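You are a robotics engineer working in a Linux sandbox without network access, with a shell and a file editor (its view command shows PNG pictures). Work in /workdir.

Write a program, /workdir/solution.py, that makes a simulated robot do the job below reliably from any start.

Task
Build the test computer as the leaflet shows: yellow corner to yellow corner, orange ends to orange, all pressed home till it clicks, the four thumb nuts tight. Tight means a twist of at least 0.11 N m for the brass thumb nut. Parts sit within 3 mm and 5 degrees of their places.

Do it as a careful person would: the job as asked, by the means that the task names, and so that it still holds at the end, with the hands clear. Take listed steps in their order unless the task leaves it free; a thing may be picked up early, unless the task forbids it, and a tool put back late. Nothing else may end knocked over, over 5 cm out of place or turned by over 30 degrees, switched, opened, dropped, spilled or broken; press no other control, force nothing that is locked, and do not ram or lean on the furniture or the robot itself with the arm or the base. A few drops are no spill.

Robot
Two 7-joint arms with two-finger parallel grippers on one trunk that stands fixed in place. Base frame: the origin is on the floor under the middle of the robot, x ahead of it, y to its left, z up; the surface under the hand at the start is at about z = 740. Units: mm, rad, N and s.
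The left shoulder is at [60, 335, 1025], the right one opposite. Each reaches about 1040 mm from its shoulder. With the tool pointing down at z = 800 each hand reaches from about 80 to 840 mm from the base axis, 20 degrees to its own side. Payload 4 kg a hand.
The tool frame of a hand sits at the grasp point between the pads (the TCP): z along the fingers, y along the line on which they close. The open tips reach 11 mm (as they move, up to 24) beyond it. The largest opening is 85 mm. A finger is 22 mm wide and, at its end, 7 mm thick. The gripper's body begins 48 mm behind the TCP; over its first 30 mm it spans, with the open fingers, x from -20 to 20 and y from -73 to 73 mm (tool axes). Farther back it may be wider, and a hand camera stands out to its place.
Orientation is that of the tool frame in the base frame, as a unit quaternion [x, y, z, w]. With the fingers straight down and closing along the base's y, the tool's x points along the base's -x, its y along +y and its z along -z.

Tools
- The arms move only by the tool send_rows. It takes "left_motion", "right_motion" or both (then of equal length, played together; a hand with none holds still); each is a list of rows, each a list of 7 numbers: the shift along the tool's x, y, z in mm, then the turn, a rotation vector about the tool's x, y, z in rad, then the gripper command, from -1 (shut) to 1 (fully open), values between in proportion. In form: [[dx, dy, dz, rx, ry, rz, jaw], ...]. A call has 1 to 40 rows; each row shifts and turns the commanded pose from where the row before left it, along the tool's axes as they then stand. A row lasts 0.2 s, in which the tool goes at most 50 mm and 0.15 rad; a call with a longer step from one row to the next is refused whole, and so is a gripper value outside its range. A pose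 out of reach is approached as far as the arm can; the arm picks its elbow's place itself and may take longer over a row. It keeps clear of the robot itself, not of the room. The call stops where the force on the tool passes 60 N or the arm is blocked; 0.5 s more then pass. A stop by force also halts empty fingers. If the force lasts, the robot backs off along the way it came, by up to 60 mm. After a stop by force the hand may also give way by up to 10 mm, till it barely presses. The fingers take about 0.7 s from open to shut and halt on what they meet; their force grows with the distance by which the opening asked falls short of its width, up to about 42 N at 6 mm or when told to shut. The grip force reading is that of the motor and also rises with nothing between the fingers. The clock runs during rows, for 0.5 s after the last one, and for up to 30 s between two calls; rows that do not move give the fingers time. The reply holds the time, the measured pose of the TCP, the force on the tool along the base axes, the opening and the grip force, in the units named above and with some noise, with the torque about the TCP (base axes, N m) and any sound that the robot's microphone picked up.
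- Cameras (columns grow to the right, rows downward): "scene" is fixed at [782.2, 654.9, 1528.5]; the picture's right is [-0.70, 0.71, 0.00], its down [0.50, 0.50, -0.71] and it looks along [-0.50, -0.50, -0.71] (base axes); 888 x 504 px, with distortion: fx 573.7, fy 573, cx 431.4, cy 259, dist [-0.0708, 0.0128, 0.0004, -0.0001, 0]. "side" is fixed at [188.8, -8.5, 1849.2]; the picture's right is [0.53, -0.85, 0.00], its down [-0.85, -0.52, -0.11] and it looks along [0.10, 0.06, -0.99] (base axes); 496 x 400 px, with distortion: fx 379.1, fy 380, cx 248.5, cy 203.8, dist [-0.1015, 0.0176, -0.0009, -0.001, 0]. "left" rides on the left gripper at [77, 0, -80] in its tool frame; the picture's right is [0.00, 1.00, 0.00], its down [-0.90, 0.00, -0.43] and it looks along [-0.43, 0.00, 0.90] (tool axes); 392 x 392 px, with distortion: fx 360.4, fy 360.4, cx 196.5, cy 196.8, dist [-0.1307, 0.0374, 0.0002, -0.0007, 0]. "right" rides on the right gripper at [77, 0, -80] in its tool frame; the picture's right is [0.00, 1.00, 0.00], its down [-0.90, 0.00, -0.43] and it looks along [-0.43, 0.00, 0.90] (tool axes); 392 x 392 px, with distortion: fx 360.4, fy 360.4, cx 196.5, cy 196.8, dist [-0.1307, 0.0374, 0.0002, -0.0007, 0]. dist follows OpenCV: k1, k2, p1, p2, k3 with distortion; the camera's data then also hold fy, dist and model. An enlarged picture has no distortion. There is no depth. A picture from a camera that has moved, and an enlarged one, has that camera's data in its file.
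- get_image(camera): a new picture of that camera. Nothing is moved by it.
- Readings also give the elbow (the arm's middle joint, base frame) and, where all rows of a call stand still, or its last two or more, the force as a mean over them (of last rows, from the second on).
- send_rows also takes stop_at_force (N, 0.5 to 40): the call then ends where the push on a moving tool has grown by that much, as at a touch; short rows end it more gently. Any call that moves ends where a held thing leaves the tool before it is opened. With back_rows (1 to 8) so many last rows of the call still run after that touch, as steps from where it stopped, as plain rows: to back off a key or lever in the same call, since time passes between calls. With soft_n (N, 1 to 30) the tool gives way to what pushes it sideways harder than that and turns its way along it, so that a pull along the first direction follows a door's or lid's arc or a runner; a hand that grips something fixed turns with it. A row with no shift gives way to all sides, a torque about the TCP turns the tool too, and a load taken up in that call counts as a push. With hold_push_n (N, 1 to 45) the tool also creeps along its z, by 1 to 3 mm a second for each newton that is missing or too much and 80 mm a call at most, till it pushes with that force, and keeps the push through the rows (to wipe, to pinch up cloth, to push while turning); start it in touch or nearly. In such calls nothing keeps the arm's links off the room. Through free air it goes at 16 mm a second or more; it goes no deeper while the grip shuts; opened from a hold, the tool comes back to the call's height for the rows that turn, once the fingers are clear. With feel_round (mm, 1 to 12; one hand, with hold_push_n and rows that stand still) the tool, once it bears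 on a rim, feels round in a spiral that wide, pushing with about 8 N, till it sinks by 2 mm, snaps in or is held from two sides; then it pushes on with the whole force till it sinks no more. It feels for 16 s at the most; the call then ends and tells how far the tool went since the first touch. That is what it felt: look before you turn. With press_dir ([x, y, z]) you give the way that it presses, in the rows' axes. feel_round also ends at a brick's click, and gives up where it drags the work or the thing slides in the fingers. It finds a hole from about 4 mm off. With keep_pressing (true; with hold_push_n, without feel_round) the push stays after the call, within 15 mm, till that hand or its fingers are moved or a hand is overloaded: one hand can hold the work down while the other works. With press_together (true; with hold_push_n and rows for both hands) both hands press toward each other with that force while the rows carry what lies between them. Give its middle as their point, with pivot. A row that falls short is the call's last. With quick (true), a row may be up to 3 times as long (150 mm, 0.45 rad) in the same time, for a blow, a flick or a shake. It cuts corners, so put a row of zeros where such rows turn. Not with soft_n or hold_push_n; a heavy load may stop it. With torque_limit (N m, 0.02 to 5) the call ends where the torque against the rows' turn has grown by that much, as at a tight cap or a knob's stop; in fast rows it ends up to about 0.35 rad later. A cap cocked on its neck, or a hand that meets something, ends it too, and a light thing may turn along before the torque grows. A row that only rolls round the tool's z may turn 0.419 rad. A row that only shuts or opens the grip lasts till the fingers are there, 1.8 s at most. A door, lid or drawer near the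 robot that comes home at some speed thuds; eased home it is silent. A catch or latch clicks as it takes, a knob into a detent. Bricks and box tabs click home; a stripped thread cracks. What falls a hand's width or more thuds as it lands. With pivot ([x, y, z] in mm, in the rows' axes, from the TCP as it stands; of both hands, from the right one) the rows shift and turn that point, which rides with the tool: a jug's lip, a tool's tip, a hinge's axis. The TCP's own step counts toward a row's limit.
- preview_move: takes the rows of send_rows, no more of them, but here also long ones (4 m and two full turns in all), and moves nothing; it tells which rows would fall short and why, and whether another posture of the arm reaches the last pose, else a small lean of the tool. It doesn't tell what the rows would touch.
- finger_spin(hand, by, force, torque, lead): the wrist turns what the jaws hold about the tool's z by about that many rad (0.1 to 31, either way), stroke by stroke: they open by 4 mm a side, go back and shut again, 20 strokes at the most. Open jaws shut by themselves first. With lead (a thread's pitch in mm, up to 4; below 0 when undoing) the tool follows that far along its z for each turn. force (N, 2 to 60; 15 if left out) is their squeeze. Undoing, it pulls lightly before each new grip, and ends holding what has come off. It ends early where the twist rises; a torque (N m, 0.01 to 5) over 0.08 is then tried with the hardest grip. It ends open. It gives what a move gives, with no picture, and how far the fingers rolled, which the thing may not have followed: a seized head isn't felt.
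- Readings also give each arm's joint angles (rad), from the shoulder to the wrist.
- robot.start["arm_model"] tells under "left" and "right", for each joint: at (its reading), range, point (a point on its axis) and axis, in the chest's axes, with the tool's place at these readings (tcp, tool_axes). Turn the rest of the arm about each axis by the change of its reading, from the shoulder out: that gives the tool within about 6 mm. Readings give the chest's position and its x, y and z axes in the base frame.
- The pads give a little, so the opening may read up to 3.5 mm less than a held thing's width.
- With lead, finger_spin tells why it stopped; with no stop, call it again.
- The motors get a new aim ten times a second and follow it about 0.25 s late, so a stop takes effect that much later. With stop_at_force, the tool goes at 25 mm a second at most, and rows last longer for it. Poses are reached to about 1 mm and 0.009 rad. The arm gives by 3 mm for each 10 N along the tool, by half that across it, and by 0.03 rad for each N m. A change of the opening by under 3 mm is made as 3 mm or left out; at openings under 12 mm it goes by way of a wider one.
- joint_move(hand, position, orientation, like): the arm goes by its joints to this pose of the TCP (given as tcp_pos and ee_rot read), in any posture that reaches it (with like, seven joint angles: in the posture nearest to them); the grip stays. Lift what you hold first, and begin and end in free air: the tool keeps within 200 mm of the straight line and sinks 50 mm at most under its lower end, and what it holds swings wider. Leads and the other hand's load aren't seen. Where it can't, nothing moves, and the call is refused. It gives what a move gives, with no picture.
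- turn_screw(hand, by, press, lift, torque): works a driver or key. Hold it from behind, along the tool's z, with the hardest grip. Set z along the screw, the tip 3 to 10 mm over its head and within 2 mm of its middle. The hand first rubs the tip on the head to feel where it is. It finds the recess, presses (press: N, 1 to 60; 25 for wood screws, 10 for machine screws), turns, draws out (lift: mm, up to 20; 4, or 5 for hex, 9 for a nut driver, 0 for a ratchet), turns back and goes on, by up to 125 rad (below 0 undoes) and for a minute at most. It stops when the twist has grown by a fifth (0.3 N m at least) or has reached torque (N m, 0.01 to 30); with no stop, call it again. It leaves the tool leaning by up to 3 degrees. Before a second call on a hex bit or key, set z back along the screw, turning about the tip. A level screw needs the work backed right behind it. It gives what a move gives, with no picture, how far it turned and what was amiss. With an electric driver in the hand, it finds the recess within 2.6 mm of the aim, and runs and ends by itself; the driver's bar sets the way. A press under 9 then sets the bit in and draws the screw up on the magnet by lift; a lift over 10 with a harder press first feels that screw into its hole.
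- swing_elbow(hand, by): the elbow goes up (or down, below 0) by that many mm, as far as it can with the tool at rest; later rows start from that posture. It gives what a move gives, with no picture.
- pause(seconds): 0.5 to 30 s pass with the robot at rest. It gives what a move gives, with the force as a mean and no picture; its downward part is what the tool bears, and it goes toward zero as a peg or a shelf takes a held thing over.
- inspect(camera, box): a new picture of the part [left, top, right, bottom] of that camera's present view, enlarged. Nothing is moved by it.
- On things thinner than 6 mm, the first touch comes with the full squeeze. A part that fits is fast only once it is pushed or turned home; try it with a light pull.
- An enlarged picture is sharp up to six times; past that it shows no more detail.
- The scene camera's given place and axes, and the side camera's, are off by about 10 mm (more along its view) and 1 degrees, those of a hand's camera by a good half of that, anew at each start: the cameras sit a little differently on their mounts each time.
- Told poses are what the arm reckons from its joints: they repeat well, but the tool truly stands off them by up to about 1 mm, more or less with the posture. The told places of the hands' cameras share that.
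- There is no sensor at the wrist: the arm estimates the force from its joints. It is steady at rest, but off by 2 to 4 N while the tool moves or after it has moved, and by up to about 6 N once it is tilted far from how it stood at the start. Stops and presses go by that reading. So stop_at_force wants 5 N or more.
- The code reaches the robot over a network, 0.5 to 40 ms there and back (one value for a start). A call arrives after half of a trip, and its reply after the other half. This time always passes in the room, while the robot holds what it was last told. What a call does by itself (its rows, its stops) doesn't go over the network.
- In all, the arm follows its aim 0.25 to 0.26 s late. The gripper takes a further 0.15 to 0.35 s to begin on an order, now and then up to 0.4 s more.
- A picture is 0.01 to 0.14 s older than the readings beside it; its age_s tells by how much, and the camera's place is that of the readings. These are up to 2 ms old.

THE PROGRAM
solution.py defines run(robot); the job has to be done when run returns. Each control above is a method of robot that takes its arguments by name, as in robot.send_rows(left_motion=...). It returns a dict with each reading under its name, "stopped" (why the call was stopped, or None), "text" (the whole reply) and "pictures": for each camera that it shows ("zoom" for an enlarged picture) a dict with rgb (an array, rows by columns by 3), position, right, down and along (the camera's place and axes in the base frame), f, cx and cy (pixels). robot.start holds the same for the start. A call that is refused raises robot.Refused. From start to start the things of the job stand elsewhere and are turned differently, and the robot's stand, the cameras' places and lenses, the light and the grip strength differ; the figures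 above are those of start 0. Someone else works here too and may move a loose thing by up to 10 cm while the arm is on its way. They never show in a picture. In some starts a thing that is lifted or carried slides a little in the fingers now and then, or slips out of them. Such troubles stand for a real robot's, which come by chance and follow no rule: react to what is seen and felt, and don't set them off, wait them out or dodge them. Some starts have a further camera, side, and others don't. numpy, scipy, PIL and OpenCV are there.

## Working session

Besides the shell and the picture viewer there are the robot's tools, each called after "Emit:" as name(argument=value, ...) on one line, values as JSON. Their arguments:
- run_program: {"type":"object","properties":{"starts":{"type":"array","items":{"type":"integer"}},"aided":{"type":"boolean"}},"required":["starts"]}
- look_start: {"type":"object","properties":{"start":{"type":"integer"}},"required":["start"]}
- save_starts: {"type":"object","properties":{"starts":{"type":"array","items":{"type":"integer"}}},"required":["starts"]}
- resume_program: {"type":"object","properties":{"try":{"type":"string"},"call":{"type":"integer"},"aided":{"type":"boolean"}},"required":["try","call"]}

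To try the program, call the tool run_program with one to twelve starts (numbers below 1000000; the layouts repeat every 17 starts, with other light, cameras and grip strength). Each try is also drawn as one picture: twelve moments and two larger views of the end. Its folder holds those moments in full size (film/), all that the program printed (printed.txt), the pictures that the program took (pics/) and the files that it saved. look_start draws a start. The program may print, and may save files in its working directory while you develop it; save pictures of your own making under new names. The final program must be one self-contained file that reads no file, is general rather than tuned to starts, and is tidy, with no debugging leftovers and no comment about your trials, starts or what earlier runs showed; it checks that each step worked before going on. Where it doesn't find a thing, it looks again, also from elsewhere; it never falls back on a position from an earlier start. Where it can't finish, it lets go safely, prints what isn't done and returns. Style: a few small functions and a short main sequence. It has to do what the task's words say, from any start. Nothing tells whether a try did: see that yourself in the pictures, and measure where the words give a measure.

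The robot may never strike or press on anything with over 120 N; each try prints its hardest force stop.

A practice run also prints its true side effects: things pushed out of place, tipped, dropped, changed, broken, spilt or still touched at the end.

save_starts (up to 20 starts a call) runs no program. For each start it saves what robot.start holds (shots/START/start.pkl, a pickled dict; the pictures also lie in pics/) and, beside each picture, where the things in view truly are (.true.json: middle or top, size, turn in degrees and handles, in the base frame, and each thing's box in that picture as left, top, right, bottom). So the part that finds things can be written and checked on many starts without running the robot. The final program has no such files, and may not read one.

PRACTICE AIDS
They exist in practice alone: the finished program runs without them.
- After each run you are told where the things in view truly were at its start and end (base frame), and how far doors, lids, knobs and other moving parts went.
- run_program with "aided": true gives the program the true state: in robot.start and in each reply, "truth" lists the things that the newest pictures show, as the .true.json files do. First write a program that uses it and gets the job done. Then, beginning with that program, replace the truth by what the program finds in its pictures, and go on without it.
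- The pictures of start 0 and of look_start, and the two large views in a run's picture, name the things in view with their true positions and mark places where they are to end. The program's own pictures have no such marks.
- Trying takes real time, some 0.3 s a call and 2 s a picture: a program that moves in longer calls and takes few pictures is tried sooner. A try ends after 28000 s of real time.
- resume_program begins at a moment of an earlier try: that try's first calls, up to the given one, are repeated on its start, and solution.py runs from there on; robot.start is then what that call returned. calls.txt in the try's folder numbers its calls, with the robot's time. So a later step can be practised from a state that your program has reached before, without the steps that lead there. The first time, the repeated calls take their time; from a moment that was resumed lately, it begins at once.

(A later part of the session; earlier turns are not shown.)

```bash
cd /workdir; cat w/dev.py; cat w/build.sh; cat w/ed.py; cat w/show.sh; cat w/src/g_plan.py
```

```text
import pickle, time, os, sys, glob, traceback, resource
SKIP_TIGHT, STOP_AT, ONLY, CHECKPOINTS, DROPS, WALL, BEGUN = False, 99, None, True, (), 100, time.time()
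LOG, RAW, META = open('log.txt', 'w'), open('raw.txt', 'w'), open('meta.pkl', 'wb')
DEG = np.array([1, 1, 1, 57.2958, 57.2958, 57.2958])
CALLS, CLOCK, STATE = [0], [0.0], {}
def note(*a):
    with np.printoptions(precision=1, suppress=True, linewidth=220):
        print('[%d %.0f c%.0f]' % (CALLS[0], CLOCK[0], time.process_time()), *[round(float(x), 2) if isinstance(x, (float, np.floating)) else x for x in a], file=LOG, flush=True)
def dv(T): return untwist(T) * DEG
def record(**k): pickle.dump(k, META); META.flush()
START = int(os.getcwd().split('start')[-1].split('_')[0]) if 'start' in os.getcwd() else 0
class Spy:
    def __init__(self, robot, start=None):
        self._r, self.start, self.Refused = robot, start or robot.start, robot.Refused
    def __getattr__(self, name):
        f = getattr(self._r, name)
        def call(**k):
            CALLS[0] += 1
            r = f(**k)
            CLOCK[0] = r.get('time_s', CLOCK[0])
            if name not in ('inspect', 'get_image'):
                side = k.get('hand') or ('left' if 'left_motion' in k else 'right')
                opts = {a: b for a, b in k.items() if 'motion' not in a}
                rows = k.get(side + '_motion', ())
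                extra = [l for l in r['text'].split('\n') if l.strip() and not l.startswith(('left_', 'right_', 'time_s', 'chest'))]
                print('[%d %.1f]' % (CALLS[0], CLOCK[0]), name, side[0], len(rows), opts or '', r[side + '_tcp_pos'], 'F', r[side + '_ft_force'], 'M', r[side + '_torque'], 'w', r[side + '_width'], r[side + '_grip_force'], 'q', r[side + '_joint angles'], *extra, file=RAW, flush=True)
                if r.get('heard'): note('    heard', r['heard'])
                if name == 'finger_spin': note('    spin', r['stopped'], *[e[:300] for e in extra])
                if r['stopped'] and 'stop_at_force' not in k and name != 'finger_spin': note('    STOPPED', name, r['stopped'])
            return r
        return call
def checkpoint(bench, label=''):
    if not CHECKPOINTS: return
    st = dict(label=label, start=bench.link.robot.start, frame=bench.frame, leaflet=(sname(bench.leaflet[0]), bench.leaflet[1]), active=bench.active and bench.active.side,
              parts=[{k: v for k, v in vars(p).items() if k in ('pose', 'seated', 'last')} for p in bench.parts],
              hands=[dict(mount=h.mount, opening=h.opening, white=h.white) for h in bench.hands])
    st['start'] = {k: ({c: {a: (b if a != 'rgb' else np.broadcast_to(np.uint8([[[100, 100, 100]]]), b.shape[:2] + (3,))[:, :, :]) for a, b in p.items()} for c, p in v.items() if c != 'x'} if k == 'pictures' else v) for k, v in st['start'].items()}
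    bench.link.act('pause', seconds=0.5)
    st['calls'], st['time'] = CALLS[0], bench.link.readings['time_s']
    import gzip; pickle.dump(st, gzip.open('state_%d_%.2f.pkl' % (CALLS[0], st['time']), 'wb'))
    note('CHECKPOINT', label, 'call', CALLS[0], 'MB', resource.getrusage(0).ru_maxrss // 1000)
_Bench = Bench
def Bench(robot):
    import gzip
    t = robot.start['time_s']
    STATE['resumed'] = t >= 1
    if t < 1:
        STATE['bench'] = _Bench(Spy(robot)); return STATE['bench']
    found = sorted(glob.glob('/workdir/runs/*_start%d/state_*.pkl' % START) + glob.glob('/workdir/runs/*_start%d_*/state_*.pkl' % START), key=lambda f: (round(abs(float(f.split('_')[-1][:-4]) - t), 1), -os.path.getmtime(f)))
    st = pickle.load(gzip.open(found[0], 'rb'))
    note('resumed', found[0], t)
    bench = STATE['bench'] = _Bench(Spy(robot, st['start']))
    bench.link.readings, bench.frame, CALLS[0] = robot.start, st['frame'], st['calls']
    for p, d in zip(bench.parts, st['parts']): vars(p).update(d)
    for h, d in zip(bench.hands, st['hands']): vars(h).update(d)
    bench.leaflet = globals()[st['leaflet'][0]], st['leaflet'][1]
    bench.active = next((h for h in bench.hands if h.side == st['active']), None)
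    return bench
def sname(solid): return next((k for k, v in globals().items() if v is solid and k.isupper()), '?')
def kit(T):
    f = STATE['bench'].frame
    return T if f is None else inv(f) @ T
def brief(T): return '%s tilt %.0f' % (np.round(kit(T)[:3, 3], 1), np.degrees(np.arccos(np.clip(T[2, 2], -1, 1))))
def wrap(name, owner=None):
    def deco(g):
        f = getattr(owner, name) if owner else globals()[name]
        h = lambda *a, **k: g(f, *a, **k)
        setattr(owner, name, h) if owner else globals().__setitem__(name, h)
    return deco
def caller(n=3):
    return sys._getframe(n).f_code.co_name
@wrap('look', Hand)
def _(f, hand, point, radius, screens=()):
    v = f(hand, point, radius, screens); v.call = CALLS[0]; STATE['view'] = v
    record(view=v.call, pose=v.pose, tool=v.tool, white=hand.white, side=hand.side, screens=[(s.pieces, T) for s, T in screens], point=point, radius=radius, width=float(hand.read('width')))
    return v
def draw(label, solid, T, views, score=0, **more):
    record(label='%d_%s' % (CALLS[0], label), solid=sname(solid), T=T, views=[getattr(v, 'call', None) for v in views], score=score, **more)
@wrap('__init__', Trouble)
def _(f, self, *a):
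    f(self, *a); note('  TROUBLE', caller(), *a)
@wrap('refit')
def _(f, bench, hand, solid, T, loose, reach=1.5, without=(), axes=SAME, focus=None):
    P, sc = f(bench, hand, solid, T, loose, reach, without, axes, focus)
    m = carry(P, solid.middle) - carry(T, solid.middle)
    note('  refit', caller(), sname(solid), 'moved', m @ axes[:3, :3], dv(P @ inv(T))[3:] @ axes[:3, :3], 'score', sc)
    draw(caller() + '_' + sname(solid), solid, P, [STATE['view']], sc, T0=T)
    return P, sc
@wrap('survey')
def _(f, *a, **k):
    STATE['views'] = v = f(*a, **k)
    if len(v) < a[3]: note('  survey', caller(), 'got', len(v), 'of', a[3])
    return v
@wrap('fit_mount')
def _(f, hand):
    M, sc = f(hand); note('mount', hand.side, dv(inv(MOUNT) @ M), sc); return M, sc
@wrap('calibrate')
def _(f, hand):
    if not STATE['resumed']: f(hand)
@wrap('find_kit')
def _(f, bench):
    if not STATE['resumed']:
        f(bench); note('kit', dv(bench.frame)); draw('kit', PLATE, bench.frame, STATE['views'])
@wrap('find_leaflet')
def _(f, bench):
    if not STATE['resumed']:
        f(bench); T = bench.leaflet[1]; note('leaflet', sname(bench.leaflet[0]), T[:3, 3], Rotation.from_matrix(T[:3, :3]).as_euler('ZYX', True), STATE['fits'][-1][1])
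@wrap('take_stock')
def _(f, bench):
    if not STATE['resumed']:
        f(bench); note('STOCK', [p.name for p in bench.parts if p.pose is None])
        record(stock=[p.pose for p in bench.parts], frame=bench.frame, leaflet=(sname(bench.leaflet[0]), bench.leaflet[1]))
@wrap('fit')
def _(f, solid, T, views, *a, **k):
    r = f(solid, T, views, *a, **k); STATE.setdefault('fits', []).append(r); STATE['fits'] = STATE['fits'][-5:]; STATE['fitviews'] = views
    if caller(2) == 'watch': STATE['watch'].append('%s %.2f' % (sname(solid), r[1]))
    return r
@wrap('confirm')
def _(f, bench, part):
    T = part.pose; STATE['fits'] = []; f(bench, part)
    P, sc = max(STATE['fits'], key=lambda r: r[1], default=(T, 0))
    note('confirm', part.name, 'LOST' if part.pose is None else dv(inv(T) @ part.pose), sc)
    draw('confirm_' + sname(part.solid), part.solid, P if part.pose is None else part.pose, STATE['views'], sc, T0=T)
@wrap('recognise')
def _(f, part, views, clue, likelihood):
    T, sc = f(part, views, clue, likelihood)
    note('  recognise', part.name, clue.colour, '%.0f' % clue.area, np.round(carry(inv(STATE['bench'].frame), clue.spot)[:2]), len(views), 'views', sc, 'L', likelihood(part, T), brief(T), 'mid', carry(T, part.solid.middle))
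    draw('recognise_' + sname(part.solid), part.solid, T, views, sc, clue=tuple(clue))
    return T, sc
def smove(m): return '%s cost %.1f w %.0f open %.0f/%.0f slant at goal %.0f' % (m.hand.side, m.cost, m.grip.width, m.opening, m.release, slant(m.goal @ m.place))
@wrap('plan', Planner)
def _(f, self):
    moves, ready = f(self)
    note('  plan', self.part.name, brief(self.part.pose), 'ready' if ready else 'DETOUR', 'slant %.0f' % slant(self.part.pose @ moves[0].place), *map(smove, moves))
    return moves, ready
@wrap('feel', Hand)
def _(f, hand, T, force, stride=1.2):
    r = f(hand, T, force, stride)
    if 'ins' in STATE: STATE['ins'].append('feel:%s' % np.round((hand.tool() - STATE['T'])[:3, 3], 1))
    elif r or caller() not in ('grasp', 'take'): note('    feel', caller(), force, r, 'short by', (hand.tool() - T)[:3, 3], 'F', hand.read('ft_force'))
    return r
@wrap('check_hold')
def _(f, bench, hand, doubt):
    was = hand.held; STATE['fits'] = []
    try: f(bench, hand, doubt)
    finally:
        if len(STATE['fits']) > 1:
            P, sc = max(STATE['fits'][-5:], key=lambda r: r[1]); m = hand.part.solid.middle if hand.part else np.zeros(3)
            note('  side check', len(STATE['fitviews']), 'views', sc, carry(hand.held, m) - carry(was, m), dv(hand.held @ inv(was))[3:])
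            if hand.part: draw('side_' + sname(hand.part.solid), hand.part.solid, P, STATE['fitviews'], sc)
@wrap('grasp')
def _(f, bench, part, move):
    f(bench, part, move); note('  grasped', part.name, 'width', float(move.hand.read('width')), 'of', move.grip.width)
@wrap('place')
def _(f, bench, hand):
    part = hand.part
    if part.name in DROPS and not hasattr(part, 'dropped'):
        part.dropped = True; dev_drop(bench, hand)
    c = bench.link.clicks; f(bench, hand); note('  placed, clicks', bench.link.clicks - c)
def dev_drop(bench, hand):
    rng, part = np.random.default_rng(START * 100 + bench.parts.index(hand.part)), hand.part
    goal = bench.goal(part, hand.move.goal)
    for _ in range(20):
        xy, a = rng.uniform((-70, -70), (70, 80)), rng.uniform(0, 6.28)
        d = np.array([np.cos(a), np.sin(a), 0]) * 25
        for z in range(30, 200, 10):
            T = shift(*(carry(bench.frame, (*xy, z)) - goal[:3, 3])) @ goal @ inv(hand.held)
            if min(clearance(shift(*d * k) @ T, bench.obstacles(), hand.load() + bare(0, 85)) for k in (-2, 0, 2)) > 22: break
        if posture(hand, T, bench.obstacles()) is not None: break
    travel(bench, hand, shift(*-2 * d) @ T); hand.follow([])
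    step = list(map(float, d @ hand.tool()[:3, :3])) + [0, 0, 0]
    part.last, hand.part, hand.opening = T @ hand.held, None, min(hand.move.grip.width + 25, 85)
    hand.send([step] * 4)
    note('  DEV DROP', part.name, brief(part.last))
    raise Trouble('dev drop')
@wrap('insert')
def _(f, hand, T):
    STATE['ins'], STATE['T'] = [], T
    r = f(hand, T); note('    insert', r, *STATE.pop('ins')); return r
@wrap('push', Hand)
def _(f, hand, force):
    c = hand.link.clicks; f(hand, force)
    if 'ins' in STATE: STATE['ins'].append('%d:%s F%.0f%s' % (force, np.round((hand.tool() - STATE['T'])[:3, 3], 1), hand.read('ft_force')[2], '*' * (hand.link.clicks - c)))
@wrap('changes')
def _(f, bench):
    r = f(bench); note('  changes', bench.before.call, STATE['view'].call, [(round(c.area), *np.round(carry(inv(bench.frame), c.spot)[:2]).tolist()) for c in r]); return r
@wrap('route')
def _(f, bench, hand, T, margin):
    r = f(bench, hand, T, margin)
    if margin < 20: note('  narrow route', hand.side, bool(r), sys._getframe(4).f_code.co_name, sys._getframe(5).f_code.co_name)
    if time.time() - BEGUN > WALL * 60: note('WALL LIMIT'); print('WALL LIMIT'); raise SystemExit
    return r
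@wrap('put_away')
def _(f, bench, hand):
    note('  put_away', hand.part.name); f(bench, hand)
@wrap('withdraw')
def _(f, hand, opening):
    if hand.part: note('  release', hand.part.name, brief(hand.tool() @ hand.held), 'F', hand.read('ft_force'), 'w', float(hand.read('width')))
    f(hand, opening)
@wrap('watch')
def _(f, bench):
    STATE['watch'] = []; f(bench); note('  watch', *STATE.pop('watch'))
@wrap('tighten')
def _(f, bench, nut):
    if not SKIP_TIGHT: f(bench, nut); note('  tight')
@wrap('build_in')
def _(f, bench, part):
    k = bench.parts.index(part)
    if part.seated or (ONLY and k not in ONLY): return
    checkpoint(bench, 'before %d %s' % (k, part.name))
    if k >= STOP_AT: raise SystemExit
    f(bench, part)
@wrap('run')
def _(f, robot):
    try: f(robot)
    except SystemExit: pass
    except Exception: note(traceback.format_exc()); print('CRASH', traceback.format_exc()[-300:])
    note('END MB', resource.getrusage(0).ru_maxrss // 1000)
#!/bin/bash
# build.sh [flags as python] -> solution.py = src + dev (+ flags);  build.sh final -> src only
cd /workdir
if [ "$1" = final ]; then cat w/src/*.py > solution.py; else { cat w/src/*.py w/dev.py; for a in "$@"; do if [ -f "$a" ]; then cat "$a"; else echo "$a"; fi; done; } > solution.py; fi
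python3 -m py_compile solution.py
def sub(p,*pairs):
    p='/workdir/w/src/'+p if '/' not in p else p; s=open(p).read()
    for a,b in pairs:
        assert s.count(a)>=1,(p,a); s=s.replace(a,b)
    open(p,'w').write(s)
def redef(p,name,new):
    import re
    p='/workdir/w/src/'+p; s=open(p).read()
    m=re.search(r'^( *)(def|class) %s\b'%name,s,re.M); ind=m.group(1)
    e=re.search(r'\n\n+(?=%s\S)'%(' {0,%d}'%len(ind)),s[m.start():])
    end=m.start()+e.start()+1 if e else len(s)
    open(p,'w').write(s[:m.start()]+new+s[end:])
#!/bin/bash
# show.sh run part-index [width]
awk -v k="$2" '/CHECKPOINT/{on=($0 ~ "before " k " ")} on' /workdir/runs/$1/log.txt | grep -vE "CHECKPOINT|  watch$|heard snap" | sed -E 's/^\[([0-9]+) [^]]*\] +/\1 /; s/ +/ /g; s/\[ /[/g' | cut -c1-${3:-170}


# ---------------------------------------------------------------- choosing grips

Move = collections.namedtuple("Move", "cost hand grip place opening goal release")
Way = collections.namedtuple("Way", "cost moves ready")


def access(T, moves, width, obstacles):
    """For each shift of the tool from T: what the tightness round a thing of that width costs, and the best opening."""
    def gap(solid, place=SAME):
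        return gaps(solid.at(T @ place), obstacles, moves @ T[:3, :3].T)

    behind = np.minimum(gap(WRIST), gap(WRIST, shift(z=-45))) - 6
    openings = np.clip(width + np.array([14, 9, 5]), 12, 85)
    spare = np.array([np.minimum(behind, gap(fingers(width, opening))) if behind.max() > 0.5 else behind for opening in openings])
    costs = np.where(spare > 0.5, 2 / np.maximum(spare, 0.5) + 12 / (openings - width)[:, None], np.inf)
    hidden = gap(SIGHT, shift(z=-15) @ SIGHT_PLACE) < 0
    return costs.min(0) + 3 * hidden + max(slant(T @ SIGHT_PLACE) - 45, 0) / 15, openings[costs.argmin(0)]


def steady_attitudes(solid):
    """Those of the solid's square attitudes in which it stays put on a flat top."""
    weights = solid.pieces[:, 3:6].prod(1)
    for R in (SAME, turn("x", 90), turn("x", -90), turn("y", 90), turn("y", -90)):
        corners = carry(R, solid.corners - weights @ solid.pieces[:, :3] / weights.sum())
        feet = corners[corners[:, 2] < corners[:, 2].min() + 1]
        if min(*-feet[:, :2].min(0), *feet[:, :2].max(0)) > -0.2 * feet[0, 2]:
            yield R


def cheapest(options, count):
    return min(itertools.islice(options, count), key=lambda option: option.cost, default=None)


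class Planner:
    """Ways to bring one part to its place: at once, after laying it down anew, or by passing it to the other hand."""

    def __init__(self, bench, part, *extra):
        self.bench, self.part, self.goals = bench, part, bench.goals(part)
        self.obstacles, self.known = np.vstack([bench.obstacles(part), *extra]), {}

    def access(self, pose, grip):
        key = grip, pose.tobytes()
            self.known[key] = access(pose @ grip.pose, grip.shifts[0], grip.width, self.obstacles)

    def moves(self, start, goals, care=20):
        """Moves with one grip from start to one of the goals, the less leaning ones first."""
        options = [(grip.cost + (lean / 40) ** 2 + (slant(goal @ grip.pose) / care) ** 2, grip, goal)
                   for grip in self.part.grips if (lean := slant(start @ grip.pose)) < 66 for goal in goals if slant(goal @ grip.pose) < 71]
        for cost, grip, goal in sorted(options, key=lambda option: option[0]):
            if not len(grip.shifts[0]) or np.isinf(self.access(start, grip)[0]).all():
                continue
            (taking, openings), (leaving, releases) = self.access(start, grip), self.access(goal, grip)
            costs = cost + grip.shifts[1] + taking + leaving
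            k = costs.argmin()
            place = grip.pose @ shift(*grip.shifts[0][k])
            for hand in self.bench.hands if np.isfinite(costs[k]) else ():
                postures = [posture(hand, pose @ place, self.obstacles) for pose in (start, goal)]
                if all(q is not None for q in postures):
                    yield Move(costs[k] + effort(hand, *postures) / 6, hand, grip, place, openings[k], goal, releases[k])

    def rests(self, like):
        """Poses on free parts of the mat, steady or in the attitude of the given pose."""
        solid, frame = self.part.solid, self.bench.frame
        clutter = np.vstack([other.at(T) for other, T in self.bench.things(self.part) if other is not FLOORING])
        spots = np.array(list(itertools.product(range(-120, 140, 20), range(-380, 380, 20), [MAT]))) @ frame[:3, :3].T
        free = gaps(Solid([box(2 * solid.radius + 20, 2 * solid.radius + 20, (0, 60))]).at(frame), clutter, spots)
        free += 40 * (free > 0) - np.linalg.norm(frame[:3, 3] + spots - like[:3, 3], axis=1) / 20
        for _ in range(4):
            spot = spots[free.argmax()]
            free[np.linalg.norm(spots - spot, axis=1) < 130] -= 99
            for yaw, R in itertools.product(range(0, 360, 45), [shift(*-like[:3, 3]) @ like, *steady_attitudes(solid)]):
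                T = turn("z", yaw) @ R @ shift(*-solid.middle)
                yield shift(*frame[:3, 3] + spot) @ shift(z=0.5 - carry(T, solid.corners)[:, 2].min()) @ T

    def lay_downs(self, start):
        return filter(None, (cheapest(self.moves(start, [rest], 40), 4) for rest in self.rests(start)))

    def meeting(self, *moves):
        """A pose of the part in which both hands reach their grips with their arms clear of each other; or None."""
        poses = shift(self.bench.frame[0, 3] + 30, 0, 880) @ attitudes(360)[::5] @ shift(*-self.part.solid.middle)
        strain = sum((((poses @ move.place @ shift(z=-310))[:, :3, 3] - move.hand.arm.shoulder - (330, 0, 150)) ** 2).sum(1) for move in moves)
        for pose in (shift(z=rise) @ poses[k] for rise in (0, 110) for k in np.argsort(strain)[:80]):
            if all(clearance(pose @ move.place, self.obstacles, bare(0, 85)) > 15 for move in moves):
                postures = [posture(move.hand, pose @ move.place, self.obstacles) for move in moves]
                if all(q is not None for q in postures) and gaps(*(move.hand.arm.limbs(q) for move, q in zip(moves, postures))) > 30:
                    return pose
        return None

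    def directly(self, start):
        return (Way(move.cost, [move], True) for move in self.moves(start, self.goals))

    def by_regrip(self, start):
        for first in self.lay_downs(start):
            if then := cheapest(self.directly(first.goal), 4):
                yield Way(first.cost + then.cost, [first], False)

    def by_handover(self, start):
        for first, goal in itertools.product(itertools.islice(self.moves(start, [start], 90), 40), self.goals[:2]):
            release = min(first.grip.width + 12, 85)
            giver = np.vstack([solid.at(goal @ first.place @ shift(z=-back)) for solid, _ in bare(first.grip.width, release) for back in (0, 25, 50)])
            giver[:, 3:6] += 2.5
            second = cheapest((move for move in Planner(self.bench, self.part, giver).moves(goal, [goal]) if move.hand is not first.hand), 4)
            meeting = second and self.meeting(first, second)
            if meeting is not None:
                yield Way(first.cost + second.cost, [first._replace(goal=meeting, release=release), second], True)

    def by_trial(self, start):
        """Lay the part down more upright or more in the open; the fingers may turn it as they close."""
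        middle = shift(*carry(start, self.part.solid.middle))
        for degrees in (0, -15, 15, -30, 30):
            skew = inv(start) @ middle @ turn("z", degrees) @ inv(middle) @ start
            for move in self.lay_downs(start @ skew):
                yield Way(move.cost + 60 + abs(degrees) - 10 * move.goal[2, 2], [move._replace(place=skew @ move.place, goal=move.goal @ inv(skew))], False)

    def plan(self):
        """The moves to make next, and whether they end over the part's place."""
        ways = []
        for options, count, enough in ((self.directly, 24, 26), (self.by_regrip, 12, 45), (self.by_handover, 6, 80), (self.by_trial, 24, np.inf)):
            ways += itertools.islice(options(self.part.pose), count)
            if ways and cheapest(ways, None).cost < enough:
                return cheapest(ways, None)[1:]
        raise Trouble(f"no way was found to get hold of the {self.part.name}")
```

```bash
cd /workdir; cat w/src/b_models.py; grep -n "^def \|^class \|^[A-Z]" w/src/c_vision.py w/src/a_geometry.py
```

```text
# ---------------------------------------------------------------- the gripper, in the tool's frame

def tip_reach(opening):
    return np.sqrt(57.49 ** 2 - (opening / 2 - 5.6) ** 2) - 33


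@functools.cache
def fingers(narrow, wide):
    """The room that the fingers take between two openings."""
    near, far, pieces = tip_reach(wide), tip_reach(narrow), [box(40, 138, (-100, -58)), box(30, 60, (-70, -46))]
    for s in (-1, 1):
        inner, outer = s * narrow / 2, s * wide / 2
        pieces += [box(22, (inner, outer + s * 6.5), (near - 38, far - 3)), box(16, (inner, outer + s * 6.5), (far - 3, far)),
                   box(15, (inner, outer + s * 11), (near - 38, far - 6.5)), box(15, (inner, outer + s * 13.2), (near - 38, far - 9.5)),
                   *(box(width, (inner, s * (wide / 2 + 32 + max(37 - wide / 2, 0) * share)), (-70, far - back))
                     for width, back, share in ((30, 38, 0.15), (38, 54, 0.45), (38, 68, 0.75)))]
    return Solid(pieces)


WRIST = Solid([box(78, 80, (-150, -95)), box((-58, 0), 50, (-122, -82)),
               box((0, 102), 34, (-130, -81)), box(96, 110, (-310, -140)), box((0, 85), 92, (-170, -132))])
SIGHT, SIGHT_PLACE = Solid([box(14, 18, (-130, -28))]), shift(z=20) @ turn("y", -37)
PALM = Solid([box(30, 60, (-70, -36))])
PAD_AXES = turn("x", 90)
OPEN_PADS = Solid([piece for s in (-1, 1) for piece in (
    box(22, (-26.5, 6), (s * 42.6, s * 44.1)), box(22, (-26.5, 6), (s * 44.1, s * 49.1)),
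    box(12, (5.9, 11), (s * 42.6, s * 49.1)), *(rod(x, 6, 10, (s * 42.6, s * 49.1)) for x in (-6, 6)))], spacing=0.5)


# ---------------------------------------------------------------- the bench, in the frame of the seated board

TABLE, MAT, TABLE_EDGE = -38.2, -27.2, -200
STUDS = [(52, -96), (86, 96), (-86, 96), (-86, -68)]
POST = (81.1, -116.1)
PLATE = Solid([box((-107.6, 127.6), (-146.6, 122.6), (-21.6, -13.6)), rod(*POST, 10.6, (-13.6, 79.3)), rod(*POST, 3.7, (79.3, 87.5)),
               *(rod(*stud, 8.4, (-13.6, -1.6)) for stud in STUDS), *(rod(*stud, 3.8, (-1.6, 8.2)) for stud in STUDS)],
              [block(0, y, 121, 41, (-13.6, -13.6)) for y in (-60, 0, 60)], 1.5)
STUD = Solid([rod(0, 0, 3.8, (0, 8.2))], [rod(0, 0, 1.7, (10.4, 10.4))], 0.25)
HOLDERS = Solid([block(x, y, dx, dy, (MAT, MAT + height)) for x, y, dx, dy, height in (
    (-58.2, -207.1, 26, 26, 13.6), (-62.2, -289.1, 48, 48, 15), (-62.2, -372.1, 20, 20, 8.6), (-128.2, -207.1, 18, 36, 9),
    (-128.2, -262.1, 19, 27.5, 10), (-128.2, -317.1, 18, 25.5, 10), (-128.2, -372.1, 20, 27.5, 13), (54.8, -227.1, 44, 44, 8),
    (54.8, -295.1, 95, 40.5, 12), (44.3, -353.1, 148, 20, 14), (44.3, -401.1, 148, 20, 14), (147.5, -274.2, 17, 96, 9.5),
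    (59.8, 202.9, 152, 25, 14), (59.8, 332.9, 152, 25, 14), *((-100, y, 4, 4, 3) for y in (183, 236, 291, 347)))])
FLOORING = Solid([box((TABLE_EDGE, 700), 2000, (-100, TABLE)), box((-159.5, 178.5), (-422, 396.5), (TABLE, MAT))])
KIT = Solid(PLATE.pieces[1:], PLATE.drawn[len(PLATE.pieces):], 4, pink=HOLDERS.pieces, teal=FLOORING.pieces[1:], pale=PLATE.pieces[:1])
FURNITURE = Solid([box((-140, 300), (-730, -488), (TABLE, 30)), box((-170, 330), (425, 750), (TABLE, 50)),
                   box((-200, 900), (-900, -735), (TABLE, 900)), box((-600, -208), 2000, (-100, -10))])
LEAFLET = Solid([box((0, 297), 420, (-1, 0))], [], 3)
LEAFLET_STAND, LEAFLET_STRIP = (Solid([box((0, 330), width, (-100, 4))]) for width in (432, 720))
UNSEEN = Solid([box((200, 1200), 3000, (700, 900))])
TRUNK = Solid([rod(60, 335, 110, (700, 1080)), rod(60, -335, 110, (700, 1080)), rod(0, 0, 90, (700, 1700))])


# ---------------------------------------------------------------- the parts, each upright with the end that goes in at z = 0

class Grip:
    """A bearing of the tool to a pair of faces, in the part's frame, with the width between them and how little it is liked."""

    def __init__(self, solid, pose, width, face, rolls, cost):
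        self.solid, self.pose, self.width, self.face, self.rolls, self.cost = solid, pose, width, face, rolls, cost

    def shifts(self):
        """The shifts along the faces that give the pads a fair hold, and what each costs."""
        points, area = self.face
        (x, _, z), tip = carry(inv(self.pose), points).T, tip_reach(self.width)
        depths = z.min() - tip + np.linspace(2, min(np.ptp(z) + 8, 32), 24)
        moves = np.array(list(itertools.product(np.linspace(-1, 1, 13) * (x.max() + 7), [0], depths)))
        outward = np.hypot(np.maximum(np.abs(x - moves[:, :1]) - 6, 0), np.maximum(z - moves[:, 2:] - tip + 5, 0))
        hold = np.clip((4.3 - outward) / 2.3, 1e-6, 1)
        costs = 40 / (area * hold.mean(1)) + np.hypot(hold @ x, hold @ z) / hold.sum(1) / 8
        gripper = np.vstack([solid.at(self.pose) for solid in (fingers(self.width + 1, self.width + 10), PALM, WRIST)])
        own = self.solid.at(SAME)
        own[:, 3:5] *= 1 - 0.3 * self.solid.pieces[:, 6:]
        fair = (area * hold.mean(1) > 14) & (gaps(gripper, own, moves @ self.pose[:3, :3].T) > 0.4)
        return moves[fair], costs[fair]


def grips(solid, piece, across, cost=0):
    """Grips all round a piece of the solid that close across z or across a bearing in degrees."""
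    base = shift(*piece[:3]) @ (turn("x", 90) if across == "z" else turn("z", across - 90)) @ DOWN
    half = piece[3:6] * (0, 1, 1) if piece[6] else np.abs(piece[3:6] @ base[:3, :3])
    grid = np.array(list(itertools.product(np.linspace(-0.93, 0.93, 14), [0], np.linspace(-0.93, 0.93, 14))))
    face = carry(base, grid * half), np.maximum(2 * half[::2], 4).prod()
    return [Grip(solid, base @ turn("y", lean) @ turn("z", flip), round(2 * half[1], 1), face, piece[6], cost)
            for lean in range(0, 360, 10) for flip in (0, 180)]


def presses(z, opening=0, step=30):
    """Tool poses with the fingertips on a part's top, each with its opening."""
    return [(shift(z=z + tip_reach(opening)) @ turn("z", bearing) @ DOWN, opening) for bearing in range(0, 360, step)]


class Part:
    """Seat is its place on the board, travel how far it slides in, home where its holder keeps it; with presses it clicks in."""

    def __init__(self, name, solid, holds, seat, travel, home=None, turns=(0, 180), presses=()):
        self.name, self.solid, self.travel, self.turns, self.presses = name, solid, travel, turns, presses
        self.seat, self.home = shift(*seat), home and shift(*home)
        self.pose, self.last, self.seated, self.large = None, None, False, solid.radius > 50
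        self.grips = [grip for hold in holds for grip in grips(solid, *hold)]

    def tire_of(self, used):
        """Make the grips from that side less liked, so that further attempts come to differ."""
        for grip in self.grips:
            grip.cost += 1.2 * (grip.pose[:3, 2] @ used.pose[:3, 2] > 0.96)

    def lose(self):
        self.last, self.pose = self.last if self.pose is None else self.pose, None


ROUND = range(0, 360, 30)
NUT_REST = 4.7  # the height over its seat at which a nut comes to rest on its stud
BOARD = Solid(
    [block(-35.5, -92.6, 114.5, 23.4, (0, 32.5)), block(-34.2, -68.1, 84.5, 16.1, (0, 20.3)),
     block(-22, -5, 50.1, 50.1, (0, 3)), block(-84, 20, 9.6, 17.1, (0, 9.6)), block(47, -25, 8.7, 17.1, (0, 6.6)),
     block(40, -62, 6.4, 25, (0, 5.9)), block(47, 15, 18.1, 16.1, (0, 4)), block(72, -14.5, 7.8, 89.2, (0, 11)),
     block(83, 66, 7.7, 15.1, (0, 6.6)), block(-16, 97, 52.2, 10.2, (0, 12.5)), block(-27, -51.5, 78, 8, (0, 5)),
     *(rod(x, -5, 11.1, (0, 8)) for x in (-62, 18)), *(rod(47, y, 8.5, (0, 4)) for y in (1, 29)),
     *(block(-7, y, 144, 6.7, (0, 7)) for y in (54, 63.5, 73, 82.5)), *(rod(x, -42, 6, (0, 7)) for x in range(-62, 9, 10))],
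    [block(-22, -5, 36.2, 36.2, (3.1, 3.1)), block(-22, -5, 16, 12, (3.1, 3.1)), *(rod(*stud, 4.6, (0, 0)) for stud in STUDS)], 1.2,
    green=[box(190, 210, (-1.6, 0))])
NUT = Solid([], [rod(0, 0, 4.4, (14, 14))], 0.4, gold=[rod(0, 0, 15, (5, 14)), rod(0, 0, 9.5, (0, 5))])
PROCESSOR = Solid([], [], 0.6, gold=[block(-12.5, 12.5, 5, 5, (5, 5))], green=[box(40, 40, (0, 1.3))], pale=[box(31.7, 31.7, (1.3, 5))])
FRAME = Solid([box(56.8, 56.8, (0, 6.8))], [box(34.7, 34.7, (6.8, 6.8))], 0.8,
              red=[piece for s in (-23, 23) for z in (0, 6.8) for piece in (block(s, 0, 10, 56, (z, z)), block(0, s, 56, 10, (z, z)))])
HEAT_SINK = Solid([rod(0, y, 3.4, (0, 4)) for y in (-14, 14)], [], 0.8,
                  blue=[box(26, 36, (4, 7)), *(block(x, 0, 1.6, 36, (7, 18)) for x in np.linspace(-12.2, 12.2, 7))])
WIRELESS = Solid([], [], 0.5, gold=[box(1.0, 19.6, (0, 5.9))], pale=[box(8.3, 29.7, (5.9, 33.4))])
SECURITY = Solid([box(3, 11.6, (0, 6.5))], [], 0.4, red=[box(5.6, 15.4, (6.5, 27.7))])
BEEPER = Solid([], [rod(0, 0, 2.6, (23.7, 23.7))], 0.4, black=[rod(0, 0, 11.8, (14, 23.5)), box(5.1, 11, (6.1, 14)), box(2.5, 10, (0, 6.1))])
BOOT_STICK = Solid([], [], 0.5, gold=[box(7.5, 16.4, (9.4, 46.7))], pale=[box(4.4, 12, (0, 9.4))])
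MEMORY = Solid([], [], 1.0, orange=[box((-66.5, -50), 6, (6, 35))], pale=[box((-50, 66.3), 6, (6, 35))], gold=[box(129, 1.3, (0, 6))])
COOLER = Solid(
    [box(84, 40.2, (37.5, 107.9)), box(92, 13.4, (15, 17)), *(rod(x, y, 5.9, (20, 109.6)) for x in (-28, 28) for y in (-12, 12)),
     *(piece for x in (-40, 40) for piece in (rod(x, 0, 4.2, (0.5, 15)), rod(x, 0, 8.6, (17, 23))))], [], 1.2,
    orange=[box(34, 34, (5.9, 14))],
    black=[box(88, (20, 48.7), (29, 32)), *(piece for s in (-1, 1) for piece in (block(s * 42.8, 34.3, 2.4, 28.8, (32, 68)), block(s * 38.6, 47.5, 10.8, 2.4, (32, 68))))])
FAN = Solid([box(79.6, 25, (0, 79.6))], [], 1.0, orange=[box(32.2, 20, (79.6, 81.4))])
CARD = Solid([box((-1.6, 18.4), (-88.6, -87.6), (1.5, 77.2)), box((-1.6, 18.4), (-109.2, -87.6), (76.2, 77.2))], [rod(9.1, -101.6, 5.7, (77.2, 77.2))], 1.2,
             gold=[box(1.6, 80, (0, 8))], blue=[box(1.6, (-88.6, 60.5), (8, 66.5))], black=[box((0.8, 16.3), (-71.1, 51.1), (14.9, 65))])


def kit_parts():
    """The parts in the leaflet's order, each with the pieces by which it may be held and the ways across them."""
    def nut(x, y, z):
        holds = [(rod(0, 0, 16, (5, 14)), a) for a in range(0, 180, 15)] + [(box(6.6, 6.6, (0, 14)), "z")]
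        return Part("thumb nut", NUT, holds, (x, y, z), 9, turns=ROUND)

    def memory(y, home):
        holds = [(box(110, 6, (20, 35)), 90), *((block(x, 0, 30, 1.3, (0, 35)), "z") for x in (-45, 0, 45))]
        return Part("memory module", MEMORY, holds, (-5, y, 1.5), 6, (44.8, home, MAT), (0,), presses(35))

    def module(name, solid, seat, travel, home):
        plug, body = sorted(solid.pieces, key=lambda piece: piece[2])
        top = body[2] + body[5]
        upper = box(*2 * body[3:5], (top - 18, top))
        return Part(name, solid, [(upper, 0), (upper, 90, 1), (box(*2 * plug[3:5], (0, top)), "z", 1)], seat, travel, home, presses=presses(top))

    fins, rim = box(84, 40.2, (74, 107.9)), box(79.6, 25, (56, 79.6))
    return [
        Part("mainboard", BOARD, [(block(-20, -92.6, 30, 23.4, (19, 32.5)), 90)], (0, 0, 0), 10, (59.8, 267.9, -11.6), (0,)),
        *(nut(*stud, 0) for stud in STUDS[:3]),
        Part("processor", PROCESSOR, [(piece, a, cost) for piece, cost in zip(PROCESSOR.pieces, (4, 0)) for a in (0, 90)],
             (-22, -5, 3), 3, (-58.2, -207.1, -13.6), (0,)),
        Part("socket frame", FRAME, [(FRAME.pieces[0], a) for a in (0, 90)], (-22, -5, 0.5), 5, (-62.2, -289.1, -17.2),
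             (0, 90, 180, 270), presses(6.8, 39, 90)),
        Part("chipset heat sink", HEAT_SINK, [(box(26, 36, (4, 18)), a, cost) for a, cost in ((0, 0), (90, 0.5), ("z", 2))],
             (47, 15, 0), 4, (-62.2, -372.1, -22.6), presses=presses(18)),
        module("wireless module", WIRELESS, (40, -62, 0.3), 6, (-128.2, -207.1, -23.2)),
        module("security module", SECURITY, (47, -25, 0.5), 6, (-128.2, -262.1, -23.2)),
        Part("beeper module", BEEPER, [(BEEPER.pieces[0], a) for a in range(0, 180, 15)] + [(box(2.5, 10, (0, 23.5)), "z", 1)]
             + [(BEEPER.pieces[1], a, 2) for a in (0, 90)], (83, 66, 0.5), 6, (-128.2, -317.1, -23.2), presses=presses(23.5)),
        module("boot stick", BOOT_STICK, (-84, 20, 0.5), 9, (-128.2, -372.1, -23.2)),
        memory(63.5, -353.1), memory(82.5, -401.1),
        Part("tower cooler", COOLER, [(fins, 90), (fins, 0)], (-22, -5, 2.4), 6, (54.8, -227.1, -25.2), (0,), presses(108)),
        Part("cooler fan", FAN, [(rim, 0), (rim, 90)], (-22, 28.3, 33.8), 80, (54.8, -295.1, MAT), presses=presses(81.4)),
        Part("video card", CARD, [(box((-0.8, 16.3), (-65, 35), (45, 65)), 0), *((block(0, y, 1.6, 24, (0, 66.5)), "z") for y in (-28, 28)),
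                                  *((block(10, y, 12, 30, (14.9, 65)), "z") for y in (-55, 35))],
             (72, -14.5, 2), 9, (147.5, -274.2, MAT), (0,), presses(66.5)),
        nut(*POST, 79.3)]
w/src/c_vision.py:6:COLOURS = {"red": ((-14, 9), (0.58, 1), (0.15, 9)), "orange": ((8, 32), (0.45, 1), (0.15, 9)), "gold": ((32, 66), (0.3, 1), (0.15, 9)),
w/src/c_vision.py:12:def cast(rgb):
w/src/c_vision.py:19:class View:
w/src/c_vision.py:89:FAINT = 4.0
w/src/c_vision.py:92:def sample(image, pixels):
w/src/c_vision.py:97:def fit(solid, T, views, reach, loose=(20, 20, 20, 30, 30, 30), slack=0.02, rounds=12, axes=SAME):
w/src/c_vision.py:135:def colouring(solid, T, views, cue=None):
w/src/c_vision.py:149:def evidence(view, colours, size):
w/src/c_vision.py:163:PAINT = 0.7
w/src/c_vision.py:166:def match_table(view, solid, poses, size, span):
w/src/c_vision.py:190:def search(solid, poses, views, reach, cell, best=1, axes=SAME):
w/src/c_vision.py:204:def attitudes(rolls):
w/src/c_vision.py:210:WOBBLES = np.array([twist((0, 0, 0, *v)) for v in itertools.product(np.radians(np.arange(-24, 25, 8)), repeat=3)])
w/src/c_vision.py:213:def recognise(part, views, clue, likelihood):
w/src/a_geometry.py:12:class Trouble(Exception):
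w/src/a_geometry.py:18:def shift(x=0.0, y=0.0, z=0.0):
w/src/a_geometry.py:24:def twist(v):
w/src/a_geometry.py:31:def untwist(T):
w/src/a_geometry.py:35:def turn(axis, degrees):
w/src/a_geometry.py:39:def inv(T):
w/src/a_geometry.py:46:def carry(T, points):
w/src/a_geometry.py:50:def apart(A, B):
w/src/a_geometry.py:56:def unit(v):
w/src/a_geometry.py:60:def slant(T):
w/src/a_geometry.py:65:SAME, DOWN = np.eye(4), turn("y", 180)
w/src/a_geometry.py:70:def box(x, y, z):
w/src/a_geometry.py:76:def block(x, y, dx, dy, z):
w/src/a_geometry.py:80:def rod(x, y, diameter, z):
w/src/a_geometry.py:84:CORNERS = np.array(list(itertools.product((-1, 1), repeat=3)), float)
w/src/a_geometry.py:87:class Solid:
w/src/a_geometry.py:165:def gaps(first, second, moves=np.zeros((1, 3))):
```

```bash
cd /workdir; cat w/t34.py; ls runs | tail -12; cat w/t32.py | head -40
```

```text
exec(open('/workdir/w/tools.py').read())
st=pickle.load(open('/workdir/shots/0/start.pkl','rb')); arms={s[0]:Linkage(st,s) for s in ('left','right')}
def parse(l):
    g=lambda p:np.array(eval(re.search(p,l).group(1)))
    return l.split()[3],g(r'(\[[^]]*\]) F '),g(r' F (\[[^]]*\])'),g(r' q (\[[^]]*\])')
for f in sorted(glob.glob('/workdir/runs/028_start*/raw.txt')):
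    L=open(f).read().split('\n'); last=None
    for i,l in enumerate(L):
        if "'hold_push_n': 19" in l:
            s,p0,F0,q=parse(L[i-2]); z=arms[s].forward(q)[0][:3,2]
            if z[2]>-0.97: continue
            key=tuple(np.round(z,1))
            if key==last and 'snap' not in l+L[i+1]: continue
            last=key; out=[]
            for x in L[i-1:i+3]:
                if x is L[i+2] and 'hold_push' not in x: break
                _,p,F,_=parse(x); out.append('%s%s%s'%(np.round(p-p0,1),np.round(F-F0).astype(int),'*' if 'snap' in x else ''))
            print(f[-11:-8],l.split()[0],s,'z',np.round(z,2),*[re.sub(r'\[ +','[',re.sub(' +',' ',o)) for o in out])
026_start67
027_start34
027_start37
028_start102
028_start103
028_start104
028_start106
028_start108
028_start111
028_start112
028_start114
028_start118
exec(open('/workdir/w/tools.py').read())
for d in sorted(glob.glob('/workdir/runs/028_start*')):
    V,D=meta(d);tag=d.split('start')[-1]
    if tag not in sys.argv[1]: continue
    for m in D:
        if 'label' in m and re.search('check_hold_'+sys.argv[2],m['label']):
            v=getview(d,V,m['views'][0]); solid=globals()[m['solid']]; tool=V[m['views'][0]]['tool']
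            roll=10 if m['solid'] in('NUT','BEEPER') else 0.7
            out=[]
            for dz in (-4,-2,0,2,4,6,8,10):
                T,sc=fit(solid,shift(z=-dz)@m['T0'],[v],2,(2,0.15,0.05,roll,2,roll),rounds=16,axes=tool@SIGHT_PLACE)
                out.append('%.2f'%sc)
            print(tag,m['label'][:26].ljust(26),*out)
```

```bash
cd /workdir; for r in $(ls runs | grep ^028); do grep -h "  plan" runs/$r/log.txt | sed -E 's/^\[[^]]*\] +plan //; s/\[[^]]*\]//' | awk -v r=$r '{print r": "$0}' | grep -E "slant at goal ([1-9][0-9])" | cut -c1-200; done
```

```text
028_start102: thumb nut  tilt 1 ready slant 10 left cost 4.7 w 16 open 30/30 slant at goal 10
028_start102: thumb nut  tilt 1 ready slant 10 left cost 5.6 w 16 open 30/30 slant at goal 10
028_start102: chipset heat sink  tilt 15 ready slant 11 right cost 6.9 w 26 open 40/40 slant at goal 10
028_start102: wireless module  tilt 90 ready slant 0 right cost 7.6 w 30 open 44/42 slant at goal 28 left cost 5.3 w 8 open 22/22 slant at goal 0
028_start102: beeper module  tilt 91 DETOUR slant 32 left cost 11.7 w 24 open 38/38 slant at goal 32
028_start102: beeper module  tilt 90 ready slant 40 left cost 16.6 w 12 open 26/26 slant at goal 50
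028_start102: boot stick  tilt 0 ready slant 10 right cost 4.3 w 8 open 22/22 slant at goal 10
028_start103: thumb nut  tilt 1 ready slant 10 left cost 6.2 w 16 open 30/30 slant at goal 10
028_start103: thumb nut  tilt 1 ready slant 9 left cost 4.8 w 16 open 30/30 slant at goal 10
028_start103: thumb nut  tilt 1 ready slant 9 left cost 5.0 w 16 open 30/30 slant at goal 10
028_start103: thumb nut  tilt 91 ready slant 41 left cost 17.8 w 16 open 30/30 slant at goal 50
028_start103: thumb nut  tilt 90 DETOUR slant 20 left cost 6.5 w 16 open 30/30 slant at goal 20
028_start103: thumb nut  tilt 90 ready slant 50 right cost 16.0 w 16 open 30/30 slant at goal 40
028_start103: wireless module  tilt 91 ready slant 1 left cost 8.9 w 30 open 44/42 slant at goal 44 right cost 5.5 w 8 open 22/22 slant at goal 0
028_start103: security module  tilt 1 ready slant 11 right cost 4.5 w 6 open 20/20 slant at goal 10
028_start103: beeper module  tilt 125 DETOUR slant 34 left cost 12.8 w 5 open 19/19 slant at goal 50
028_start103: beeper module  tilt 91 DETOUR slant 11 left cost 8.1 w 12 open 21/26 slant at goal 11
028_start103: beeper module  tilt 89 ready slant 49 right cost 16.2 w 12 open 26/26 slant at goal 40
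028_start103: boot stick  tilt 0 ready slant 20 right cost 4.5 w 8 open 22/22 slant at goal 20
028_start103: tower cooler  tilt 36 ready slant 40 right cost 5.6 w 40 open 54/54 slant at goal 20
028_start103: video card  tilt 99 ready slant 14 right cost 3.2 w 66 open 80/78 slant at goal 46 left cost 6.4 w 17 open 31/31 slant at goal 0
028_start104: thumb nut  tilt 1 ready slant 9 left cost 6.2 w 16 open 30/30 slant at goal 10
028_start104: thumb nut  tilt 0 ready slant 10 left cost 5.1 w 16 open 30/30 slant at goal 10
028_start104: thumb nut  tilt 0 ready slant 10 left cost 5.5 w 16 open 30/30 slant at goal 10
028_start104: wireless module  tilt 90 ready slant 0 left cost 8.4 w 30 open 44/42 slant at goal 49 right cost 5.5 w 8 open 22/22 slant at goal 0
028_start104: security module  tilt 1 ready slant 11 right cost 4.5 w 6 open 20/20 slant at goal 10
028_start104: beeper module  tilt 89 DETOUR slant 19 right cost 9.4 w 24 open 38/38 slant at goal 19
028_start104: beeper module  tilt 90 ready slant 40 left cost 20.1 w 12 open 21/26 slant at goal 50
028_start104: boot stick  tilt 0 ready slant 20 right cost 5.0 w 8 open 22/22 slant at goal 20
028_start104: tower cooler  tilt 91 ready slant 41 right cost 38.3 w 84 open 85/85 slant at goal 50
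028_start104: thumb nut  tilt 1 ready slant 9 left cost 5.3 w 16 open 30/30 slant at goal 10
028_start106: thumb nut  tilt 1 ready slant 9 left cost 4.7 w 16 open 30/30 slant at goal 10
028_start106: thumb nut  tilt 1 ready slant 9 left cost 5.5 w 16 open 30/30 slant at goal 10
028_start106: chipset heat sink  tilt 21 ready slant 9 right cost 8.8 w 36 open 50/50 slant at goal 30
028_start106: wireless module  tilt 90 ready slant 20 right cost 11.0 w 33 open 42/45 slant at goal 34 left cost 12.2 w 8 open 22/22 slant at goal 40
028_start106: security module  tilt 0 ready slant 20 right cost 6.6 w 6 open 20/20 slant at goal 20
028_start106: beeper module  tilt 91 DETOUR slant 20 left cost 8.3 w 12 open 26/26 slant at goal 20
028_start106: beeper module  tilt 89 ready slant 49 left cost 14.7 w 12 open 26/26 slant at goal 40
028_start106: boot stick  tilt 0 ready slant 10 right cost 3.5 w 8 open 22/22 slant at goal 10
028_start106: video card  tilt 85 ready slant 6 right cost 2.7 w 50 open 64/62 slant at goal 45 left cost 5.3 w 17 open 31/31 slant at goal 10
028_start106: video card  tilt 85 ready slant 17 right cost 3.5 w 50 open 64/62 slant at goal 46 left cost 4.9 w 17 open 31/31 slant at goal 0
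028_start106: video card  tilt 82 ready slant 23 right cost 3.4 w 50 open 64/62 slant at goal 37 left cost 7.2 w 17 open 31/31 slant at goal 10
028_start106: video card  tilt 84 ready slant 37 right cost 4.1 w 50 open 64/62 slant at goal 52 left cost 4.9 w 17 open 31/31 slant at goal 0
028_start106: video card  tilt 85 ready slant 6 right cost 4.1 w 50 open 64/62 slant at goal 67 left cost 4.9 w 17 open 31/31 slant at goal 0
028_start106: video card  tilt 82 ready slant 18 right cost 4.2 w 50 open 64/62 slant at goal 46 left cost 4.9 w 17 open 31/31 slant at goal 0
028_start106: thumb nut  tilt 1 ready slant 19 left cost 7.8 w 16 open 30/30 slant at goal 20
028_start108: thumb nut  tilt 89 DETOUR slant 11 left cost 5.5 w 16 open 30/30 slant at goal 11
028_start108: thumb nut  tilt 90 ready slant 51 left cost 16.4 w 16 open 30/30 slant at goal 40
028_start108: thumb nut  tilt 1 ready slant 9 left cost 5.6 w 16 open 30/30 slant at goal 10
028_start108: chipset heat sink  tilt 0 ready slant 10 right cost 6.3 w 36 open 50/50 slant at goal 10
028_start108: wireless module  tilt 93 DETOUR slant 15 right cost 11.3 w 33 open 47/47 slant at goal 50
028_start108: wireless module  tilt 90 ready slant 40 left cost 13.0 w 8 open 22/22 slant at goal 50
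028_start108: security module  tilt 1 ready slant 21 right cost 6.8 w 6 open 20/20 slant at goal 20
028_start108: beeper module  tilt 90 DETOUR slant 11 right cost 7.9 w 12 open 21/26 slant at goal 11
028_start108: beeper module  tilt 89 ready slant 59 right cost 14.1 w 12 open 26/26 slant at goal 30
028_start108: boot stick  tilt 0 ready slant 10 right cost 3.5 w 8 open 22/22 slant at goal 10
028_start108: thumb nut  tilt 1 ready slant 9 left cost 5.6 w 16 open 30/30 slant at goal 10
028_start111: wireless module  tilt 112 ready slant 22 right cost 7.5 w 30 open 44/42 slant at goal 65 left cost 12.9 w 8 open 22/22 slant at goal 30
028_start111: wireless module  tilt 95 DETOUR slant 12 right cost 9.9 w 33 open 38/47 slant at goal 10
028_start111: wireless module  tilt 87 ready slant 14 right cost 10.0 w 33 open 38/45 slant at goal 56 left cost 11.4 w 8 open 22/22 slant at goal 40
028_start112: thumb nut  tilt 1 ready slant 9 left cost 5.1 w 16 open 30/30 slant at goal 10
028_start112: thumb nut  tilt 1 ready slant 10 left cost 5.4 w 16 open 30/30 slant at goal 10
028_start112: chipset heat sink  tilt 0 ready slant 10 right cost 5.6 w 36 open 50/50 slant at goal 10
028_start112: wireless module  tilt 90 DETOUR slant 12 right cost 7.7 w 33 open 47/47 slant at goal 50
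028_start112: wireless module  tilt 90 ready slant 50 left cost 13.9 w 8 open 22/22 slant at goal 40
028_start112: security module  tilt 0 ready slant 10 right cost 4.5 w 6 open 20/20 slant at goal 10
028_start112: beeper module  tilt 89 ready slant 60 left cost 17.0 w 12 open 17/26 slant at goal 30
028_start112: boot stick  tilt 1 ready slant 9 right cost 5.1 w 16 open 30/30 slant at goal 10
028_start112: thumb nut  tilt 1 ready slant 20 left cost 7.5 w 16 open 30/30 slant at goal 20
028_start114: chipset heat sink  tilt 25 ready slant 16 right cost 6.6 w 26 open 40/40 slant at goal 10
028_start114: wireless module  tilt 111 DETOUR slant 39 right cost 12.5 w 33 open 38/47 slant at goal 40
028_start114: wireless module  tilt 90 ready slant 60 right cost 10.9 w 8 open 22/22 slant at goal 30
028_start114: beeper module  tilt 179 ready slant 1 right cost 6.0 w 5 open 19/17 slant at goal 74 left cost 11.0 w 12 open 26/26 slant at goal 30
028_start118: thumb nut  tilt 89 DETOUR slant 15 left cost 7.4 w 16 open 30/30 slant at goal 15
028_start118: thumb nut  tilt 90 ready slant 51 right cost 16.9 w 16 open 25/30 slant at goal 40
028_start118: chipset heat sink  tilt 31 DETOUR slant 19 right cost 6.5 w 36 open 50/50 slant at goal 19
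028_start118: wireless module  tilt 91 ready slant 31 right cost 11.0 w 30 open 44/42 slant at goal 39 left cost 12.5 w 30 open 44/44 slant at goal 20
028_start118: security module  tilt 0 ready slant 10 right cost 7.3 w 15 open 29/24 slant at goal 10
028_start118: beeper module  tilt 89 ready slant 39 left cost 16.6 w 12 open 26/26 slant at goal 50
028_start118: boot stick  tilt 0 ready slant 10 right cost 3.4 w 8 open 22/22 slant at goal 10
028_start118: thumb nut  tilt 1 ready slant 10 left cost 5.9 w 16 open 30/30 slant at goal 10
```

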